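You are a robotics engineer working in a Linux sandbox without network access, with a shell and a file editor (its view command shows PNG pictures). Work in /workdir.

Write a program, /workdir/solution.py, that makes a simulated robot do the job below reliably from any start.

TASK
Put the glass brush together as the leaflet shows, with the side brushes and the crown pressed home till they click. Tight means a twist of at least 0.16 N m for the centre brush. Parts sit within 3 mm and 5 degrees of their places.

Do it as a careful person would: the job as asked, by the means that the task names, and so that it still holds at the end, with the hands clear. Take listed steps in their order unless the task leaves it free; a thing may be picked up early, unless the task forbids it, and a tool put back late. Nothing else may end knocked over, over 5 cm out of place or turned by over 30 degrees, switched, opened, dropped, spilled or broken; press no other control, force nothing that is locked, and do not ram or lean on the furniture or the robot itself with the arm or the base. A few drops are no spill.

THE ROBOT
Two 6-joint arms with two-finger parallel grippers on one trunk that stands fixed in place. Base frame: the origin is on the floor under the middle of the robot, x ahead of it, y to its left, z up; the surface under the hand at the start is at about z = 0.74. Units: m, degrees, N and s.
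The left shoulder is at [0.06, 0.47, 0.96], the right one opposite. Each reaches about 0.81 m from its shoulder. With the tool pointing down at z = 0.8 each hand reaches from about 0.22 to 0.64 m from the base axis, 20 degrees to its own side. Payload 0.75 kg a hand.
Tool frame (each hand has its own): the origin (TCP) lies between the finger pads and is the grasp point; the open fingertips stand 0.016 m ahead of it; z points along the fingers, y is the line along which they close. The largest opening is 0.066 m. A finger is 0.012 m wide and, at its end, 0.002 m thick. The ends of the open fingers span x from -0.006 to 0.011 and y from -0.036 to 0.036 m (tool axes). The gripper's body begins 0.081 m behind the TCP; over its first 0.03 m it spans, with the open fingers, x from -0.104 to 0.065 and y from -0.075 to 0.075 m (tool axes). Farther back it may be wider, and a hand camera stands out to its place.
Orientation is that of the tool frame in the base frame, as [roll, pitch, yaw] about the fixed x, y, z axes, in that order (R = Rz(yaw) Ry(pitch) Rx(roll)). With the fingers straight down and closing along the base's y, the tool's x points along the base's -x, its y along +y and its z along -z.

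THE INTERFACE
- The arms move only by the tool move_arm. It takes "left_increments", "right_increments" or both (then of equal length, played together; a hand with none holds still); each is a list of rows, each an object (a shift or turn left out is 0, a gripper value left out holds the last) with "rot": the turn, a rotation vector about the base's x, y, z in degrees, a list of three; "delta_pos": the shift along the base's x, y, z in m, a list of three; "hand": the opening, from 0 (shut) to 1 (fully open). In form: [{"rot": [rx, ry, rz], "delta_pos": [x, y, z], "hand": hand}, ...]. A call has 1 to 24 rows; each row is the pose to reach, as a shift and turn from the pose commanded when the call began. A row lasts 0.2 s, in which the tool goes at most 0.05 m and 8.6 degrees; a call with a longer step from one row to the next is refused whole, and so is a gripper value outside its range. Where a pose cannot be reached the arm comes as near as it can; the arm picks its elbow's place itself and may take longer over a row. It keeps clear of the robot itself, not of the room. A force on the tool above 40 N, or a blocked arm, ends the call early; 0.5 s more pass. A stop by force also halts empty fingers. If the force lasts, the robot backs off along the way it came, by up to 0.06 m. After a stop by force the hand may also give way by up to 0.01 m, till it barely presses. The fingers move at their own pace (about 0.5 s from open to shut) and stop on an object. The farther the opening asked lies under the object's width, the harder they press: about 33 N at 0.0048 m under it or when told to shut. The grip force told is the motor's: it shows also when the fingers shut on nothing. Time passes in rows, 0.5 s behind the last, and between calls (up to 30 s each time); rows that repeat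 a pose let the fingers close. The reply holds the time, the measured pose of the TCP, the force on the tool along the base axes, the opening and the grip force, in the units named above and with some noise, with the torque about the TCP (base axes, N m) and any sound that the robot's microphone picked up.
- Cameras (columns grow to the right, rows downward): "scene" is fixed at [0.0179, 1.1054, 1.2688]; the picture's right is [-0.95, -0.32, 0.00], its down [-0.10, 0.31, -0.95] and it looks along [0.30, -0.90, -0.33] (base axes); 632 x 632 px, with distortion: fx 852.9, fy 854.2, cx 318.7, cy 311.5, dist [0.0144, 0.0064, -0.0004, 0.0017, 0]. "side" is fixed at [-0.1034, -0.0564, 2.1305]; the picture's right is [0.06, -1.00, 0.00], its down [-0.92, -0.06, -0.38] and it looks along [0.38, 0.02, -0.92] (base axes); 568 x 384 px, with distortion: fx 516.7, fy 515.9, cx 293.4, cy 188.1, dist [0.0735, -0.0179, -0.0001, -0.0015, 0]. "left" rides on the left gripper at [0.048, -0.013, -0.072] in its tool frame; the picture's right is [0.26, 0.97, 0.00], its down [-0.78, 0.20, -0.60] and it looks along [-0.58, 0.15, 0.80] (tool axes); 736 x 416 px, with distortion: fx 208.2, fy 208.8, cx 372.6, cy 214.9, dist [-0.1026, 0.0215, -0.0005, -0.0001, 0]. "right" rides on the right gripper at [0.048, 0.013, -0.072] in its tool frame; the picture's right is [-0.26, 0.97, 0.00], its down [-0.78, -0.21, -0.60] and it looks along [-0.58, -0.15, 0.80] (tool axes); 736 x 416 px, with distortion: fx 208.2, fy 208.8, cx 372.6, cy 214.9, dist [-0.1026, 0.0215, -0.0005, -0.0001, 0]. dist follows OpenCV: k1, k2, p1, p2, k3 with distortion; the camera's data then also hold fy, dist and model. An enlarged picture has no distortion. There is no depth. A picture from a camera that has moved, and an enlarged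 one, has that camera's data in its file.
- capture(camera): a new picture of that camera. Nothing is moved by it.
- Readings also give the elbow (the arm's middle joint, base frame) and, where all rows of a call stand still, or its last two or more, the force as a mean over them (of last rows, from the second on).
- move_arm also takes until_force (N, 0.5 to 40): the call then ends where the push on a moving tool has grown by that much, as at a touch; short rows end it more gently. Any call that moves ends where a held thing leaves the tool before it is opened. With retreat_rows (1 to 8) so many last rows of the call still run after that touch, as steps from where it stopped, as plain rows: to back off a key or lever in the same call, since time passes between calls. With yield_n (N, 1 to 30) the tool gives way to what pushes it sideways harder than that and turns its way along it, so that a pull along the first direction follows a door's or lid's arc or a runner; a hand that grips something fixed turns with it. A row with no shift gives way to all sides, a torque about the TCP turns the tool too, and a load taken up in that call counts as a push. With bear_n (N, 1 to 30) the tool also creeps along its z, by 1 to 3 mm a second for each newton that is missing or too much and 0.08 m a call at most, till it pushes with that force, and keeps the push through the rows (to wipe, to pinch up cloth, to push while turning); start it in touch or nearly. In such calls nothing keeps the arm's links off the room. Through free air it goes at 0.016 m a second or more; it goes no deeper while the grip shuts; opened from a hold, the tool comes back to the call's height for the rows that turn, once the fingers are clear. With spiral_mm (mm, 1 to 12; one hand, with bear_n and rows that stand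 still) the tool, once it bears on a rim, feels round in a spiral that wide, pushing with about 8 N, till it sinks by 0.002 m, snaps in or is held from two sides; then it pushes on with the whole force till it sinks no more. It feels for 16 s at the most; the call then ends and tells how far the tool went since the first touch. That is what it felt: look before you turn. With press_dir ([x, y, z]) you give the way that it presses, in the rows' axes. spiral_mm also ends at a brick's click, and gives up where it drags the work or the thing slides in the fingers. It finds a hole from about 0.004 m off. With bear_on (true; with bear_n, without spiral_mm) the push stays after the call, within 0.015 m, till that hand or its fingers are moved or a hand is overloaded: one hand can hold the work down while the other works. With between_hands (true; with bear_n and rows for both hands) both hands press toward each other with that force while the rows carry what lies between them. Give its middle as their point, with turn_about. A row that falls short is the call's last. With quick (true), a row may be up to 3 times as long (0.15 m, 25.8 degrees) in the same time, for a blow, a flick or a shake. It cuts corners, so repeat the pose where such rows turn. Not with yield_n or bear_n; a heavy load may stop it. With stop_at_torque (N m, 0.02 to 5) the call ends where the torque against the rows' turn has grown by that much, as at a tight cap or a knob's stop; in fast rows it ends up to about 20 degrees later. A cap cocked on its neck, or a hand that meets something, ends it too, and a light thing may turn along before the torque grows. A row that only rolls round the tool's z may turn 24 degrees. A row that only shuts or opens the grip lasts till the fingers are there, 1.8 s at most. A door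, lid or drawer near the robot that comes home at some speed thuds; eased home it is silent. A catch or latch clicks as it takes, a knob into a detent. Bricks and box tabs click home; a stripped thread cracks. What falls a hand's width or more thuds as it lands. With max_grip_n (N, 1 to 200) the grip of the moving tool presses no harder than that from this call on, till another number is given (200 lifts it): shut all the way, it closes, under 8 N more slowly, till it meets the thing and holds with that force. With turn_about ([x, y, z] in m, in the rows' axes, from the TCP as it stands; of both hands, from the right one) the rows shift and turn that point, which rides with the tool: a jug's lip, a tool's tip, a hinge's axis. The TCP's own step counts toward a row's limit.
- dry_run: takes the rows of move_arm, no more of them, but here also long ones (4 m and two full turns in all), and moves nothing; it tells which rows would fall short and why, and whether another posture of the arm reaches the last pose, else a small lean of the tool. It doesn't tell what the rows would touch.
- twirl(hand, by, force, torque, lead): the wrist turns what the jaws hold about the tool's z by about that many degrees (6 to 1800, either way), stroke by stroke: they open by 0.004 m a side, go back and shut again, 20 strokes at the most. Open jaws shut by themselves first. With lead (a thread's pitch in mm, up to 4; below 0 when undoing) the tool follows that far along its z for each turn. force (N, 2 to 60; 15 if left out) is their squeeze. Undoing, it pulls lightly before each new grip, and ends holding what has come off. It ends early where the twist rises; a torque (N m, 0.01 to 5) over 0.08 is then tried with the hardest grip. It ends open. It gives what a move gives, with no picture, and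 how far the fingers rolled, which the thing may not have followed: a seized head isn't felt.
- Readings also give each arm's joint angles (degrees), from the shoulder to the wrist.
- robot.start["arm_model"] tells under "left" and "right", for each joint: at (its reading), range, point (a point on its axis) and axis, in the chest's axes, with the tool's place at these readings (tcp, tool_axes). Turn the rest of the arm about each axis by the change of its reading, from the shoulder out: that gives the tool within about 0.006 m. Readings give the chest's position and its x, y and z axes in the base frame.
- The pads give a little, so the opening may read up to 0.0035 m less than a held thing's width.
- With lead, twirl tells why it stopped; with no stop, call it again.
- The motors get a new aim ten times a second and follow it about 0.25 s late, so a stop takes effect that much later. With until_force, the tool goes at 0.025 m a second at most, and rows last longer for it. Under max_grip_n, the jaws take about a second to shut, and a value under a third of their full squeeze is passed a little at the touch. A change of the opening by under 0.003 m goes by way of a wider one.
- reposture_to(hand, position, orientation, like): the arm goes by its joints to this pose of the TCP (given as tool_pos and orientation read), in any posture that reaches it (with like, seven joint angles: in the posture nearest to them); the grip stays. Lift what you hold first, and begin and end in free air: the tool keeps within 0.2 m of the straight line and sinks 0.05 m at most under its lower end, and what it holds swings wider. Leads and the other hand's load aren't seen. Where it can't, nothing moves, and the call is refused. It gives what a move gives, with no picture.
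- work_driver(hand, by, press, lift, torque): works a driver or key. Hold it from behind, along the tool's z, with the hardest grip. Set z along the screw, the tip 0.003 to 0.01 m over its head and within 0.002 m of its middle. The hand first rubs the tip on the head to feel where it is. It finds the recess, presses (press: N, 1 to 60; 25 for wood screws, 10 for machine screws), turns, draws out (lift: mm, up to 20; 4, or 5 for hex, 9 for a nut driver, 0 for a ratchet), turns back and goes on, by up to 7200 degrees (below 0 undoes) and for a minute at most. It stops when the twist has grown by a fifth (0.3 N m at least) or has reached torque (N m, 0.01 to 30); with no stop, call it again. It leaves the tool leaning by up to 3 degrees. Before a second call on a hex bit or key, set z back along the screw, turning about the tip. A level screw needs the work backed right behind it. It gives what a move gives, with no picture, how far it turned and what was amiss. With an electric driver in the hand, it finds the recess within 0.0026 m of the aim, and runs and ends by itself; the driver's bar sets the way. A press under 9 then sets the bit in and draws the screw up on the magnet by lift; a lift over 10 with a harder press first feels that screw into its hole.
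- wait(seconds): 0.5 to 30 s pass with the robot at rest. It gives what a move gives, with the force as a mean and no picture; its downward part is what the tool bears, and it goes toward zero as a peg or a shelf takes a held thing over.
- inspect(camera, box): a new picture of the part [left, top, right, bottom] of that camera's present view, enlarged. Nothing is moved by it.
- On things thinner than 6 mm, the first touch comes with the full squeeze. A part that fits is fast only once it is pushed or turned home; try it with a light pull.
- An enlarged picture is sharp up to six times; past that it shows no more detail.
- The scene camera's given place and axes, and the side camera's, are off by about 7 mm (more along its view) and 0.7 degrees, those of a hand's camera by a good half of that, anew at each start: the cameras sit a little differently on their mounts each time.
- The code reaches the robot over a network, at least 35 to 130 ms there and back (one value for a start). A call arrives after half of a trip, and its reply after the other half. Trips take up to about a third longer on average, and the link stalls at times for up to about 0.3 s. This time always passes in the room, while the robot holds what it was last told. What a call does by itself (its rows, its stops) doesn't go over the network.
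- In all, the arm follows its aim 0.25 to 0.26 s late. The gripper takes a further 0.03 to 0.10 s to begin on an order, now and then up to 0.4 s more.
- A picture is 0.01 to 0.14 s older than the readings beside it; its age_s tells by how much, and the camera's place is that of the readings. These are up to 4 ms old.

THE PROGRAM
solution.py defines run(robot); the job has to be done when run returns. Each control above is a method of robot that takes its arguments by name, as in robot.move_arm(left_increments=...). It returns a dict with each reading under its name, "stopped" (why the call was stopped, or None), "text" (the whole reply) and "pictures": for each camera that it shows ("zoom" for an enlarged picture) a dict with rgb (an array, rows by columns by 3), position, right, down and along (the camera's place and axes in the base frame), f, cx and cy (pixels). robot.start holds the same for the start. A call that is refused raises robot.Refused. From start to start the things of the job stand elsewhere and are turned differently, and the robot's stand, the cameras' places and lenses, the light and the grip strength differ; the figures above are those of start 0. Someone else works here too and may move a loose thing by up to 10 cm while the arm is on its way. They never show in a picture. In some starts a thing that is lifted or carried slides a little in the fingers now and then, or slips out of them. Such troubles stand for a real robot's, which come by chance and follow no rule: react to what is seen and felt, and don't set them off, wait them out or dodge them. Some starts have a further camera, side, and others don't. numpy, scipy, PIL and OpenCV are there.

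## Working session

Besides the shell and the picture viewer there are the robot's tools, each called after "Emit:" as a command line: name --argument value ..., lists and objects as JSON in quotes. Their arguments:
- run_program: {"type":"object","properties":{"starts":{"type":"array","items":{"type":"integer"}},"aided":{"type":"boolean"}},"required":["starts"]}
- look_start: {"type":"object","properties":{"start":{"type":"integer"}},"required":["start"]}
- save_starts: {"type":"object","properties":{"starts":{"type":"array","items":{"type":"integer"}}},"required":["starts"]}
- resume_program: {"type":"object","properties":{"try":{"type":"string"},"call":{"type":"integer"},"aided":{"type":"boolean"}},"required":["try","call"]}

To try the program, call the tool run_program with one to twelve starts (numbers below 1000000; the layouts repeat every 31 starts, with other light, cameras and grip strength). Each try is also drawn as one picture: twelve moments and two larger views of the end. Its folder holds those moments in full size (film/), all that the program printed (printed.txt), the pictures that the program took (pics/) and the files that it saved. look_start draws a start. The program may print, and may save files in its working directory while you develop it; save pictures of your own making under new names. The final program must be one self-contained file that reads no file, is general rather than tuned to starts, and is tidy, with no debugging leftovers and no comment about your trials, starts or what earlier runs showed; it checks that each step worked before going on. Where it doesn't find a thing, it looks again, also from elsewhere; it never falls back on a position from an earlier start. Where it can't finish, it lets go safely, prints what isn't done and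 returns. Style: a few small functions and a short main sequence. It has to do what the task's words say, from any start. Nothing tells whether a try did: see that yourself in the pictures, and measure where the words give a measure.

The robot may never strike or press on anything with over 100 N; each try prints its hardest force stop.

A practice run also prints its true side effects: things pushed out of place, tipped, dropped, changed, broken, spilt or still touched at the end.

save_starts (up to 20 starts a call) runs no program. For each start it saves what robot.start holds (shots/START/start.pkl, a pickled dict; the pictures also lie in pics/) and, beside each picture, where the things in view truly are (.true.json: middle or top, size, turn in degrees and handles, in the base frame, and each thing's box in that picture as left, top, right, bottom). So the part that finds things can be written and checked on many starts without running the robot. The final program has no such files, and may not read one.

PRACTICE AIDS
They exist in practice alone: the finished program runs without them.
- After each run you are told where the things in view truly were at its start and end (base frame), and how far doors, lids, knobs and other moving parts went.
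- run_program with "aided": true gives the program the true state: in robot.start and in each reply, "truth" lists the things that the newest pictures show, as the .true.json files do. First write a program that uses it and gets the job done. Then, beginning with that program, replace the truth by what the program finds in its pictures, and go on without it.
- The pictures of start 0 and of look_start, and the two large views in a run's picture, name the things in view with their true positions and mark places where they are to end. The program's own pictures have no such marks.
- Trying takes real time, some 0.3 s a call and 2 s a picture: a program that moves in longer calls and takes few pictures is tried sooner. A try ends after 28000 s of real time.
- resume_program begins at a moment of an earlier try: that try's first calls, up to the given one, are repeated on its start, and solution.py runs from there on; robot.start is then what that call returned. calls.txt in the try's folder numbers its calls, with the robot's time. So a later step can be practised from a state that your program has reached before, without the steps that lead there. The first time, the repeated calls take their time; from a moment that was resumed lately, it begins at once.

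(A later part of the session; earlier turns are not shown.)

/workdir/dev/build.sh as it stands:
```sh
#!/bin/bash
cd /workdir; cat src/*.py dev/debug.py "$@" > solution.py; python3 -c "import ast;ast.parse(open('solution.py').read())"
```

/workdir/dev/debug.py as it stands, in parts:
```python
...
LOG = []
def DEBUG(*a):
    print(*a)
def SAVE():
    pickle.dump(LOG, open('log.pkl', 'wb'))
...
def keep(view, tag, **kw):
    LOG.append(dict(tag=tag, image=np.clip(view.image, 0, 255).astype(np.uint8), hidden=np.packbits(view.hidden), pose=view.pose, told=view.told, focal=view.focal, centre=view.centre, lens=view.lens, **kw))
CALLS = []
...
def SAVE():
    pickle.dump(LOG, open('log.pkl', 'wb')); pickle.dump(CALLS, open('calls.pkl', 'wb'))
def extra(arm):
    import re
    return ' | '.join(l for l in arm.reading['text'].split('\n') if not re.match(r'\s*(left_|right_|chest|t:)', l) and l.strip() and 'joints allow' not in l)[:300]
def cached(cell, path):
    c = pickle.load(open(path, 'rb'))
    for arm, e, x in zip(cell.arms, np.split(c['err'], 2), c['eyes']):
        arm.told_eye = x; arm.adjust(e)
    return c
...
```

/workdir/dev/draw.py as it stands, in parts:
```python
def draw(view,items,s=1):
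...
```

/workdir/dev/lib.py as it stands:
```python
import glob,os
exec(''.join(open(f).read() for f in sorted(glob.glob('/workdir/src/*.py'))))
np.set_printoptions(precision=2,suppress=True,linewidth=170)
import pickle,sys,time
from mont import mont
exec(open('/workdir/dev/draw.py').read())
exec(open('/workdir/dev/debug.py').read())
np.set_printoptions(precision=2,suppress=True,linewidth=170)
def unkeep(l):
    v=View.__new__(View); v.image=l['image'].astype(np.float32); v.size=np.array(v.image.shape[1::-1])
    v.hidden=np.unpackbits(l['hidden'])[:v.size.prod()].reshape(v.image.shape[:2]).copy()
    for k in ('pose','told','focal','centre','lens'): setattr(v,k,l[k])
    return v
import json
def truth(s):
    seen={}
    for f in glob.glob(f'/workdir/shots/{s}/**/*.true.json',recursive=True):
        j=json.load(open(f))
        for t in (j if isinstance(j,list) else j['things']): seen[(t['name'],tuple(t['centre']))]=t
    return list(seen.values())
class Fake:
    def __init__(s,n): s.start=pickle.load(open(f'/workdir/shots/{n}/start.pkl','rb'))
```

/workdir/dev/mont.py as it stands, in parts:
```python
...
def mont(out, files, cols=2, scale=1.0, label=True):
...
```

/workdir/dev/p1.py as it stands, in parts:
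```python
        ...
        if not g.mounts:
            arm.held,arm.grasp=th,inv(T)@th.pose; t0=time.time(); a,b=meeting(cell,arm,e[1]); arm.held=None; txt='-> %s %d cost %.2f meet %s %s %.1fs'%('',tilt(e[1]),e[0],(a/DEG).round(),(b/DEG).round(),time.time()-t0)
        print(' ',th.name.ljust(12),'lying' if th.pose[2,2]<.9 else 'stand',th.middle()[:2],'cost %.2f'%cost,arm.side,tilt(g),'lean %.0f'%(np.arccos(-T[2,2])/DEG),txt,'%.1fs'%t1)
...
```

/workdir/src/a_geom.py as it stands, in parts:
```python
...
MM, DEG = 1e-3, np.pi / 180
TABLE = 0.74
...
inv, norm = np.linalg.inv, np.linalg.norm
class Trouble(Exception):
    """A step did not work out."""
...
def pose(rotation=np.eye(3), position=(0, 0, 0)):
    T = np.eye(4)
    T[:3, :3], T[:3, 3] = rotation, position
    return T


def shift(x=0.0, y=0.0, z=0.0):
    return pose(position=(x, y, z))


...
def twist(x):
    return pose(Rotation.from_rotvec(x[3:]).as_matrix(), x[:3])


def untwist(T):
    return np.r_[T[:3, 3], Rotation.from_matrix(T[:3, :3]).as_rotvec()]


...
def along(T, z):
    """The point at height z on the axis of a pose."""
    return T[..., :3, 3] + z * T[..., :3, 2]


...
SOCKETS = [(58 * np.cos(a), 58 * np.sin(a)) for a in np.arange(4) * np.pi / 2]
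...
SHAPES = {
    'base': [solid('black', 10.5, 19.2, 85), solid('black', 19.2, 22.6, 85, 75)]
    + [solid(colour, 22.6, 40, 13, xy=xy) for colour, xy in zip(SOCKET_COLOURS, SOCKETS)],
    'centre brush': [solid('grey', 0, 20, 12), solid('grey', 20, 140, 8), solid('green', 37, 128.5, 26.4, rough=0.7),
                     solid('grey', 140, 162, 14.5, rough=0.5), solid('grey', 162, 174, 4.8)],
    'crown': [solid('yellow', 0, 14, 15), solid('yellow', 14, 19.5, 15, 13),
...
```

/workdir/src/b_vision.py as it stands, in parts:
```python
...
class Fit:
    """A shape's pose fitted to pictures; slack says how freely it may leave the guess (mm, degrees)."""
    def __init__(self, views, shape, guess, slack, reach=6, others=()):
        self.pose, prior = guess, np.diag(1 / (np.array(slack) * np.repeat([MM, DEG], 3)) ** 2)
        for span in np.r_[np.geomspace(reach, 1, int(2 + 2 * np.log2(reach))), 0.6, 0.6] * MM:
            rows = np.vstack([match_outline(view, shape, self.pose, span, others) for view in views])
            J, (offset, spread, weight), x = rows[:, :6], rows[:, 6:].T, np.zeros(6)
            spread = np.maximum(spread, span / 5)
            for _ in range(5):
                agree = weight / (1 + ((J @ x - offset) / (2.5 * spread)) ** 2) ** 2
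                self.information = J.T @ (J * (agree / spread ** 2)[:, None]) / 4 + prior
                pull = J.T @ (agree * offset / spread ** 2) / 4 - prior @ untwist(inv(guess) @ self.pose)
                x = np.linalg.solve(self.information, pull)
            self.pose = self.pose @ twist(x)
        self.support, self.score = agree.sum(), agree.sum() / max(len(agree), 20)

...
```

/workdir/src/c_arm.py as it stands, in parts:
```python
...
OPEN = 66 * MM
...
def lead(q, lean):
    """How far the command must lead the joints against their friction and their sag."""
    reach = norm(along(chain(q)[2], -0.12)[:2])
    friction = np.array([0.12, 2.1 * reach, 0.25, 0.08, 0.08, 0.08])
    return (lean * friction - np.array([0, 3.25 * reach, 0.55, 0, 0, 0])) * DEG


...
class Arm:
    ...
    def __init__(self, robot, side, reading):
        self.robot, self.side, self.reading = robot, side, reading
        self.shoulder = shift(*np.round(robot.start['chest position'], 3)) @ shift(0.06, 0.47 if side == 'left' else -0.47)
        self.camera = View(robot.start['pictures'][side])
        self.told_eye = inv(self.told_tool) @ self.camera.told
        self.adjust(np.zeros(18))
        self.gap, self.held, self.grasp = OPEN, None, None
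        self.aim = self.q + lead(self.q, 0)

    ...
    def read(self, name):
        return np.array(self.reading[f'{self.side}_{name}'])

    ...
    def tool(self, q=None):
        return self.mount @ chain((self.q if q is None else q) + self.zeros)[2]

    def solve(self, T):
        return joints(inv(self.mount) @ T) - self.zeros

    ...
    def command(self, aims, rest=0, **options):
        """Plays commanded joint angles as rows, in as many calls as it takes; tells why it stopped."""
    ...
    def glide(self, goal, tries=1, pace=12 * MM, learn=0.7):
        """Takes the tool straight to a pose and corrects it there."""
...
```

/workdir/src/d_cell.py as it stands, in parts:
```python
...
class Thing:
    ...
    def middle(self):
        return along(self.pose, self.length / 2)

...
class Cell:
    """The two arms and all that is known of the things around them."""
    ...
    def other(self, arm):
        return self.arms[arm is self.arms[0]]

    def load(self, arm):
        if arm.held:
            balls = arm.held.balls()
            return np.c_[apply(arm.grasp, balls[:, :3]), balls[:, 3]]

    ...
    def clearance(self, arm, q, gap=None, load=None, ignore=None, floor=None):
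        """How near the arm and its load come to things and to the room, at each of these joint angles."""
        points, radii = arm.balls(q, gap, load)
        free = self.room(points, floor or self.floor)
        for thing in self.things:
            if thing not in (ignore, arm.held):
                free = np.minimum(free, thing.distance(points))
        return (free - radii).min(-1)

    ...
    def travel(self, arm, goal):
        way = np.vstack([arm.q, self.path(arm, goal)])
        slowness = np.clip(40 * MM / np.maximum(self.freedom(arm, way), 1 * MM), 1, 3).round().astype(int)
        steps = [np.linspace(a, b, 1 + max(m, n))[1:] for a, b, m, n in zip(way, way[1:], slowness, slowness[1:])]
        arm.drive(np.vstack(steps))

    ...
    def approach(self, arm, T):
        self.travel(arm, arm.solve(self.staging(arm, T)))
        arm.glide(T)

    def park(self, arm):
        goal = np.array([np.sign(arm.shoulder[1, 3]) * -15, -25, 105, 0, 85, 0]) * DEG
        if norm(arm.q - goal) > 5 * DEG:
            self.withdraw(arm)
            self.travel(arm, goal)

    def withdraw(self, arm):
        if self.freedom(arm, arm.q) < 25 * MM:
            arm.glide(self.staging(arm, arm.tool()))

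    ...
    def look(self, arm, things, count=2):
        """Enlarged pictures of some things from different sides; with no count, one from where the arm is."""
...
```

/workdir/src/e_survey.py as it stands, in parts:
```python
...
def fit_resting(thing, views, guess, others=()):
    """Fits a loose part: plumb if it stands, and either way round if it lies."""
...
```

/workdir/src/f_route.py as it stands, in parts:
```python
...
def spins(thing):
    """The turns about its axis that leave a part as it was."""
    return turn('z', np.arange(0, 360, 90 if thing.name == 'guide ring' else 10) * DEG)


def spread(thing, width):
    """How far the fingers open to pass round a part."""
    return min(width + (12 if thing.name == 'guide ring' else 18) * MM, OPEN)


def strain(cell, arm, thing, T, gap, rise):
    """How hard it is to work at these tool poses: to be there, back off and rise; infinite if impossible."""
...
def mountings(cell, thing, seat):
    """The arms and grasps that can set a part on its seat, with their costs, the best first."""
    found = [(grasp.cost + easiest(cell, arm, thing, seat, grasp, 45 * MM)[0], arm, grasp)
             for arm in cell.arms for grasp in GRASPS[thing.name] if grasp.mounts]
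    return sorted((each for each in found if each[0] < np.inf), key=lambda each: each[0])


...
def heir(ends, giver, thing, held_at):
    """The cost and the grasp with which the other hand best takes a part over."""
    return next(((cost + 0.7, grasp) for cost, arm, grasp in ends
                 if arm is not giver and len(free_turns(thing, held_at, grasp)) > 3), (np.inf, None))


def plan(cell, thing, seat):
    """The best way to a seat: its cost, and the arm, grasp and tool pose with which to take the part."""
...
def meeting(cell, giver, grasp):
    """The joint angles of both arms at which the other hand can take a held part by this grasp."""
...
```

```bash
cd /workdir; cat > src/g_work.py <<'EOF'


# ---------------------------------------------------------------- taking and passing

def shapes_beside(cell, thing):
    return [(other.shape, other.pose) for other in cell.things if other is not thing]


def refit(cell, thing, views, slack, reach=8):
    """Corrects a thing's pose by new pictures, searching wider if it is not where it was thought to be."""
    others = shapes_beside(cell, thing)
    fits = [Fit(views, thing.shape, thing.pose, slack, reach, others)]
    while len(fits) < 8 and max(fit.score for fit in fits) < 0.36:
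        nudge = cell.random.normal(0, 1.2, 6) * slack * np.repeat([MM, DEG], 3)
        fits.append(Fit(views, thing.shape, thing.pose @ twist(nudge), slack, 1.5 * reach, others))
    fit = max(fits, key=lambda fit: fit.score)
    SEEN(thing, views, fit)
    if fit.score < 0.22:
        raise Trouble(f'the {thing.name} is not where it should be')
    return fit.pose


def locate(cell, arm, thing):
    views = cell.look(arm, [thing])
    fit = fit_resting(thing, views, thing.pose, shapes_beside(cell, thing))
    SEEN(thing, views, fit)
    if fit.score < 0.28:
        raise Trouble(f'the {thing.name} is not where it was seen')
    thing.pose = fit.pose


def close_on(cell, arm, thing, grasp, T):
    """Brings the open hand before a part, sees that it is still there, and grips it."""
    arm.gap = spread(thing, grasp.width)
    cell.approach(arm, T @ shift(z=-BACK))
    views = cell.look(arm, [thing], 0)
    fit = Fit(views, thing.shape, thing.pose, (1, 1, 1, 0.3, 0.3, 0.3), 4, shapes_beside(cell, thing))
    SEEN(thing, views, fit)
    if fit.score < 0.15 and fit.count > 60:
        raise Trouble(f'the {thing.name} has moved')
    arm.glide(T, 3, 8 * MM)
    grip = inv(arm.tool()) @ thing.pose
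    width = arm.grip(0)
    STATE(arm, 'grip', T)
    if not grasp.width - 6 * MM < width < grasp.width + 9 * MM:
        raise Trouble(f'the fingers missed the {thing.name}')
    arm.held, arm.grasp, arm.width = thing, grip, width


def let_go(arm):
    """Opens the fingers a little and backs the hand off along them."""
    arm.grip(spread(arm.held, arm.width) - 4 * MM)
    arm.held = None
    arm.glide(arm.tool() @ shift(z=-BACK), pace=8 * MM)


def take(cell, thing, seat):
    """Picks a part up with a grasp that leads on to its seat."""
    arm = plan(cell, thing, seat)[1] or cell.arms[int(thing.middle()[1] < 0)]
    cell.park(cell.other(arm))
    locate(cell, arm, thing)
    cost, taker, grasp, T = plan(cell, thing, seat)
    if cost == np.inf:
        raise Trouble(f'no hand can bring the {thing.name} to its place')
    cell.park(cell.other(taker))
    DEBUG('take', thing.name, taker.side, round(np.arccos(-grasp.pose[2, 2]) / DEG), grasp.mounts, 'cost %.2f' % cost)
    close_on(cell, taker, thing, grasp, T)
    taker.glide(shift(z=50 * MM) @ T, pace=8 * MM)
    cell.withdraw(taker)
    return taker, grasp


def measure_held(cell, arm, beside=()):
    """The free hand looks how a part lies in the other, and at the things that it is to meet."""
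    views = cell.look(cell.other(arm), [arm.held, *beside])
    arm.held.pose = refit(cell, arm.held, views, (6, 6, 6, 3, 3, 3))
    arm.grasp = inv(arm.tool()) @ arm.held.pose
    return views


def hand_over(cell, giver, seat):
    thing, taker = giver.held, cell.other(giver)
    grasp = heir(mountings(cell, thing, seat), giver, thing, inv(giver.grasp))[1]
    if not grasp:
        raise Trouble(f'the {taker.side} hand cannot mount the {thing.name}')
    giving, taking = meeting(cell, giver, grasp)
    cell.park(taker)
    cell.travel(giver, giving)
    measure_held(cell, giver)
    options = thing.pose @ spins(thing) @ grasp.pose
    close_on(cell, taker, thing, grasp, options[norm(options - taker.tool(taking), axis=(1, 2)).argmin()])
    let_go(giver)
    cell.park(giver)
    return taker
EOF
python3 - <<'EOF'
s=open('/workdir/src/b_vision.py').read()
s=s.replace("self.support, self.score = agree.sum(), agree.sum() / max(len(agree), 20)","self.count, self.support, self.score = len(agree), agree.sum(), agree.sum() / max(len(agree), 20)")
open('/workdir/src/b_vision.py','w').write(s)
s=open('/workdir/src/c_arm.py').read()
s=s.replace("self.gap, self.held, self.grasp = OPEN, None, None","self.gap, self.held, self.grasp, self.width = OPEN, None, None, None")
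open('/workdir/src/c_arm.py','w').write(s)
s=open('/workdir/src/d_cell.py').read()
s=s.replace("            if thing not in (ignore, arm.held):","            if thing not in (ignore, arm.held):")
open('/workdir/src/d_cell.py','w').write(s)
EOF
cat >> dev/debug.py <<'EOF'
def SEEN(thing, views, fit):
    d = untwist(inv(thing.pose) @ fit.pose)
    print(' see', thing.name[:6], len(views), 'mid', (along(fit.pose, thing.length / 2) - thing.middle()) / MM, 'rot', d[3:] / DEG, 's%.2f n%d' % (fit.score, fit.count))
    for v in views:
        if not hasattr(v, 'kept'): v.kept = len(LOG); keep(v, thing.name, items=[], call=len(CALLS))
        LOG[v.kept]['items'].append((thing.name, fit.pose))
def STATE(arm, tag, goal=None):
    e = (arm.tool() - goal)[:3, 3] / MM if goal is not None else arm.tool()[:3, 3] / MM
    print(' ', tag, 't%.0f' % arm.reading['t'], e, 'F', arm.read('force'), 'w%.1f' % (arm.read('width') / MM), extra(arm))
EOF
cat > dev/show.py <<'EOF'
from lib import *
run,tags=sys.argv[1],sys.argv[2].split(',')
L=[l for l in pickle.load(open(f'runs/{run}/log.pkl','rb')) if l['tag'] in tags or tags==['all']]
a=sys.argv[3:]; print(len(L))
if len(a)>2: L=eval('L['+a[2]+']')
ims=[draw(unkeep(l),[(SHAPES[n],T) for n,T in l.get('items',[])]) for l in L]
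ims=[cv2.resize(i,None,fx=500/max(i.shape),fy=500/max(i.shape),interpolation=cv2.INTER_AREA) if len(a)>1 and float(a[1])<1 else i for i in ims]
mont('/tmp/a.png',ims,int(a[0]) if a else 2,max(1,float(a[1])) if len(a)>1 else 1)
EOF
cat > dev/xlib.py <<'EOF'
def setup(robot):
    import glob
    for f in glob.glob('/workdir/runs/015_start*/cal.pkl'):
        n=f.split('start')[1].split('/')[0]
        if abs(np.array(pickle.load(open(f'/workdir/shots/{n}/start.pkl','rb'))['left_tool_pos'])-robot.start['left_tool_pos']).max()<1e-3: break
    else: raise SystemExit
    cell=Cell(robot); cached(cell,f); c=pickle.load(open(f.replace('cal.pkl','things.pkl'),'rb'))
    cell.things=[Thing(*t) for t in c['things']]; cell.leaflet=c['leaflet']; cell.leaflet_width=0.48; cell.floor=TABLE+0.015
    for arm in cell.arms: cell.park(arm)
    return cell
def named(cell,name): return [t for t in cell.things if t.name==name]
def xpress(arm,n=14,step=0.5):
    T0=arm.tool(); q0=arm.q; a0=arm.aim.copy()
    for k in range(n):
        arm.command([arm.aim+np.array([0,step,0,0,0,0])*DEG],rest=2)
        print('  press',k,(arm.tool()-T0)[:3,3]/MM,'dq',((arm.q-q0)/DEG).round(2).tolist()[1:5],'F',arm.read('force'),extra(arm))
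        if 'click' in arm.reading['text'] or arm.reading['stopped']: break
    arm.command([arm.q+lead(arm.q,0)],rest=2); STATE(arm,'eased',T0)
def xmount(cell,arm,seat_of,entry,depth,beside):
    thing=arm.held; base=cell.things[0]
    def goal(z,near=None):
        T=seat_of()@shift(z=z*MM)@spins(thing)@inv(arm.grasp)
        if near is not None: return T[norm(T-near,axis=(1,2)).argmin()]
        return T[np.argmin(strain(cell,arm,thing,shift(z=-z*MM)@T,spread(thing,arm.width),45*MM)+0.02*abs(arm.solve(T)[:,[3,5]]).sum(1))]
    cell.approach(arm,goal(entry+18))
    views=measure_held(cell,arm,[base])
    base.pose=refit(cell,base,views,(5,5,1,0.2,0.2,8))
    for b in beside: b.pose=refit(cell,b,views,(2,2,1,0.5,0.5,1),4)
    T=goal(entry+3,arm.tool()); arm.glide(T,4); STATE(arm,'hover',T)
    T=goal(depth,arm.tool()); arm.glide(T,pace=3*MM,learn=0); STATE(arm,'down',T)
EOF
cat > dev/x6.py <<'EOF'
def run(robot):
    try:
        cell=setup(robot); base=cell.things[0]
        for th,k in zip(named(cell,'blue brush')[::-1],(3,1)):
            seat=lambda:base.pose@shift(*np.array(SOCKETS[k])*MM,24*MM)
            arm,g=take(cell,th,seat())
            if not g.mounts: arm=hand_over(cell,arm,seat())
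            xmount(cell,arm,seat,16,2,[])
            xpress(arm)
            v=cell.look(cell.other(arm),[th,base],0); th.pose=refit(cell,th,v,(1,1,5,1,1,1)); print('rel',untwist(inv(seat())@th.pose)[:3]/MM)
            let_go(arm)
            v=cell.look(cell.other(arm),[th,base],0); th.pose=refit(cell,th,v,(1,1,5,1,1,1)); print('rel',untwist(inv(seat())@th.pose)[:3]/MM)
            for a in cell.arms: cell.park(a)
    except Exception: traceback.print_exc()
    SAVE()
EOF
dev/build.sh dev/xlib.py dev/x6.py
```

```text
(no output)
```

Emit:
run_program --starts '[0]' --aided true

```text
start 0: the program ran to its end; ended at 265 s after 120 calls; force stops 2, the hardest at 40 N; side effects: none; picture: runs/016_start0/film.png
truly, at the start (base frame, m): brush base middle [0.444, -0.076, 0.763], turned -86.0 degrees; guide ring middle [0.478, -0.444, 0.754], turned 84.0 degrees; centre brush middle [0.563, -0.223, 0.827], turned 56.0 degrees; crown brush middle [0.352, -0.223, 0.767], turned 101.0 degrees; side brush middle [0.363, 0.31, 0.819], turned -31.0 degrees; side brush middle [0.526, 0.063, 0.819], turned -153.0 degrees; side brush middle [0.341, 0.023, 0.763], turned 79.0 degrees; side brush middle [0.411, 0.2, 0.771], turned 98.0 degrees; side brush board middle [0.433, 0.185, 0.753], turned -92.0 degrees; centre brush board middle [0.435, -0.34, 0.752], turned -90.0 degrees
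truly, at the end (base frame, m): brush base middle [0.445, -0.075, 0.763], turned -86.0 degrees; guide ring middle [0.478, -0.444, 0.754], turned 84.0 degrees; centre brush middle [0.563, -0.223, 0.827], turned 56.0 degrees; crown brush middle [0.352, -0.223, 0.767], turned 101.0 degrees; side brush middle [0.363, 0.31, 0.819], turned -31.0 degrees; side brush middle [0.483, -0.032, 0.844], turned -165.0 degrees; side brush middle [0.406, -0.119, 0.843], turned 72.0 degrees; side brush middle [0.411, 0.2, 0.771], turned 98.0 degrees; centre brush board middle [0.435, -0.34, 0.752], turned -90.0 degrees; side brush board middle [0.433, 0.185, 0.753], turned -92.0 degrees
-0. ] s0.50 n450
 see blue b 1 mid [-1.  -1.   2.4] rot [ 0.1  0.4 -0. ] s0.73 n144
  grip t182 [ 0.3 -0.5  0.8] F [1.5 4.6 2.8] w16.4 stops so far: 1, the hardest at 40 N
 see blue b 2 mid [-0.6  0.   2.6] rot [ 0.  -0.5 -0. ] s0.68 n445
 see base 2 mid [-0.2 -0.1  0.4] rot [ 0.2  0.2 -0.6] s0.70 n632
  hover t224 [0.3 0.8 0.2] F [8.  7.6 2.7] w16.4 stops so far: 1, the hardest at 40 N
  down t227 [0.1 0.1 1.7] F [-2.9 -4.1 -0.2] w16.4 stops so far: 1, the hardest at 40 N
  press 0 [-0.   0.1 -0. ] dq [0.01, -0.02, -0.0, 0.01] F [-1.8 -2.5 -0.5] stops so far: 1, the hardest at 40 N
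  press 1 [-0.2  0.4 -0.2] dq [0.04, -0.02, 0.1, -0.02] F [-5.6 -5.   0.3] stops so far: 1, the hardest at 40 N
  press 2 [-0.4 -0.  -2.2] dq [0.14, 0.21, 0.11, -0.24] F [-2.3 -1.   4.2] stops so far: 1, the hardest at 40 N
  press 3 [ 0.2 -0.5 -3.1] dq [0.35, 0.02, 0.0, -0.07] F [-5.7 -7.1  5.9] heard: snap | stops so far: 1, the hardest at 40 N
  press 4 [ 0.3 -0.5 -3.1] dq [0.36, -0.0, 0.0, -0.05] F [-7.  -7.3 10.2] stops so far: 1, the hardest at 40 N
  press 5 [ 0.5 -0.4 -3.2] dq [0.55, -0.31, -0.0, 0.26] F [ -9.  -10.8  13. ] stops so far: 1, the hardest at 40 N
  press 6 [ 0.5 -0.4 -3.2] dq [0.55, -0.31, -0.11, 0.26] F [-1.5 -1.9 20.8] stops so far: 1, the hardest at 40 N
  press 7 [ 0.6 -0.4 -3.2] dq [0.57, -0.34, -0.11, 0.27] F [-7.  -7.8 20.6] stops so far: 1, the hardest at 40 N
  press 8 [ 0.6 -0.4 -3.2] dq [0.5, -0.21, -0.0, 0.12] F [-13.2 -12.9  22.5] stops so far: 1, the hardest at 40 N
  press 9 [ 0.7 -0.3 -3.4] dq [0.67, -0.49, -0.01, 0.42] F [-10.4 -11.2  26.9] stops so far: 1, the hardest at 40 N
  press 10 [ 1.   0.1 -5.7] dq [1.04, -0.67, -0.0, 0.42] F [-12.3 -13.7  25.5] stops so far: 1, the hardest at 40 N
  press 11 [ 1.1  0.2 -6.6] dq [1.2, -0.75, -0.0, 0.45] F [-11.4 -11.5  29.4] stops so far: 1, the hardest at 40 N
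  press 12 [ 1.4  0.5 -7.4] dq [1.4, -0.94, -0.0, 0.54] F [-16.1 -14.6  31.6] stops so far: 1, the hardest at 40 N
  press 13 [ 1.2  0.4 -7.2] dq [1.43, -1.03, 0.1, 0.7] F [1.8 1.6 4.3] stops so far: 2, the hardest at 40 N | stopped in row 3 (right hand): the force on the tool passed its limit at 40 N (the readings are from after the stop); the commanded pose is now the measured one
  eased t244 [ 1.1  0.4 -7.2] F [ 7.2  6.4 -1.1] w16.4 stops so far: 2, the hardest at 40 N
 see blue b 1 mid [-1.7 -3.4  3.6] rot [-1.8 -1.2 -0. ] s0.63 n187
rel [0.2 1.8 0.2]
 see blue b 1 mid [-2.1 -3.2  0.3] rot [-1.7 -1.2 -0. ] s0.69 n267
rel [0.5 0.5 0.4]
```

```bash
cd /workdir; sed 's/ *|* *stops so far[^|]*//' runs/016_start0/printed.txt | head -42 | cut -c1-150; export PYTHONPATH=$PYTHONPATH:dev; python3 dev/show.py 016_start0 all 5 0.5
```

```text
 see blue b 2 mid [-0.1  0.3 -0. ] rot [-0.1  0.3 -0. ] s0.69 n522
take blue brush left 30 True cost 0.78
 see blue b 1 mid [ 0.4 -0.  -0.1] rot [ 0.  0. -0.] s0.72 n197
  grip t46 [ 1.9 -0.3  0.3] F [-0.3  1.3 -0.5] w16.4 
 see blue b 2 mid [1.3 0.6 1.5] rot [ 0.   0.4 -0. ] s0.37 n437
 see base 2 mid [ 0.4  0.5 -0.3] rot [-0.2 -0.  -0. ] s0.69 n721
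  hover t74 [-0.2 -0.7  0.1] F [ 0.4 -0.3 -1.2] w16.4 
  down t76 [ 0.3  0.2 -0.1] F [ 6.2 -7.9  0.2] w16.4 
  press 0 [ 0.2 -0.1 -1.4] dq [-0.02, 0.37, -0.07, -0.55] F [-4.5  6.4 -3.5] heard: snap
  press 1 [ 0.3 -0.1 -1.5] dq [0.01, 0.34, 0.0, -0.54] F [-8.4 10.5 -1.4] 
  press 2 [ 0.4 -0.3 -1.5] dq [0.14, 0.06, 0.09, -0.29] F [-12.   15.2  -0.1] 
  press 3 [ 0.6 -0.4 -1.6] dq [0.2, -0.03, 0.24, -0.26] F [ 3.2 -3.8 10. ] 
  press 4 [ 0.6 -0.4 -1.6] dq [0.13, 0.14, 0.24, -0.45] F [-8.3 12.9  6.6] 
  press 5 [ 0.9 -0.6 -1.7] dq [0.44, -0.54, -0.09, 0.21] F [-5.3  6.8 13.1] 
  press 6 [ 1.  -0.7 -1.7] dq [0.41, -0.44, 0.06, 0.04] F [-8.8  9.8 17.3] 
  press 7 [ 1.3 -0.8 -1.8] dq [0.49, -0.57, 0.05, 0.09] F [-16.9  21.4  16.6] 
  press 8 [ 1.5 -0.8 -1.8] dq [0.52, -0.62, 0.36, 0.12] F [-14.4  18.6  19.2] 
  press 9 [ 2.3 -0.7 -2.1] dq [0.65, -0.8, 0.14, 0.15] F [-13.2  18.1  21.9] 
  press 10 [ 2.4 -0.8 -2.1] dq [0.69, -0.88, 0.38, 0.19] F [-16.8  22.4  23.2] 
  press 11 [ 2.5 -1.2 -2.5] dq [0.95, -1.37, 0.14, 0.62] F [-6.4  6.4  0.3]| stopped in row 3 (left hand): the force on the tool passed its limit at 4
  eased t92 [ 2.  -0.9 -2.1] F [ -9.    8.7 -13.2] w16.4
 see blue b 1 mid [ 2.4  1.4 -3.4] rot [-0.7  1.2  0. ] s0.44 n178
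rel [-0.8 -2.  -3.6]
 see blue b 1 mid [ 4.   4.6 -4.9] rot [-1.3  2.3 -0. ] s0.51 n235
rel [-2.7 -3.4 -1. ]
 see blue b 2 mid [ 0.2  0.5 -0.8] rot [-0.4 -0.1 -0. ] s0.63 n544
take blue brush left 75 False cost 1.22
 see blue b 1 mid [-0.3  0.6 -0.2] rot [-0.1  0.2  0. ] s0.67 n193
  grip t140 [ 0.7  0.2 -0.1] F [-3.5  5.9  0. ] w44.1
 see blue b 2 mid [0.1 1.  2. ] rot [ 0.2  0.  -0. ] s0.50 n450
 see blue b 1 mid [-1.  -1.   2.4] rot [ 0.1  0.4 -0. ] s0.73 n144
  grip t182 [ 0.3 -0.5  0.8] F [1.5 4.6 2.8] w16.4
 see blue b 2 mid [-0.6  0.   2.6] rot [ 0.  -0.5 -0. ] s0.68 n445
 see base 2 mid [-0.2 -0.1  0.4] rot [ 0.2  0.2 -0.6] s0.70 n632
  hover t224 [0.3 0.8 0.2] F [8.  7.6 2.7] w16.4
  down t227 [0.1 0.1 1.7] F [-2.9 -4.1 -0.2] w16.4
  press 0 [-0.   0.1 -0. ] dq [0.01, -0.02, -0.0, 0.01] F [-1.8 -2.5 -0.5]
  press 1 [-0.2  0.4 -0.2] dq [0.04, -0.02, 0.1, -0.02] F [-5.6 -5.   0.3]
  press 2 [-0.4 -0.  -2.2] dq [0.14, 0.21, 0.11, -0.24] F [-2.3 -1.   4.2]
  press 3 [ 0.2 -0.5 -3.1] dq [0.35, 0.02, 0.0, -0.07] F [-5.7 -7.1  5.9] heard: snap
  press 4 [ 0.3 -0.5 -3.1] dq [0.36, -0.0, 0.0, -0.05] F [-7.  -7.3 10.2]
  press 5 [ 0.5 -0.4 -3.2] dq [0.55, -0.31, -0.0, 0.26] F [ -9.  -10.8  13. ]
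17
```

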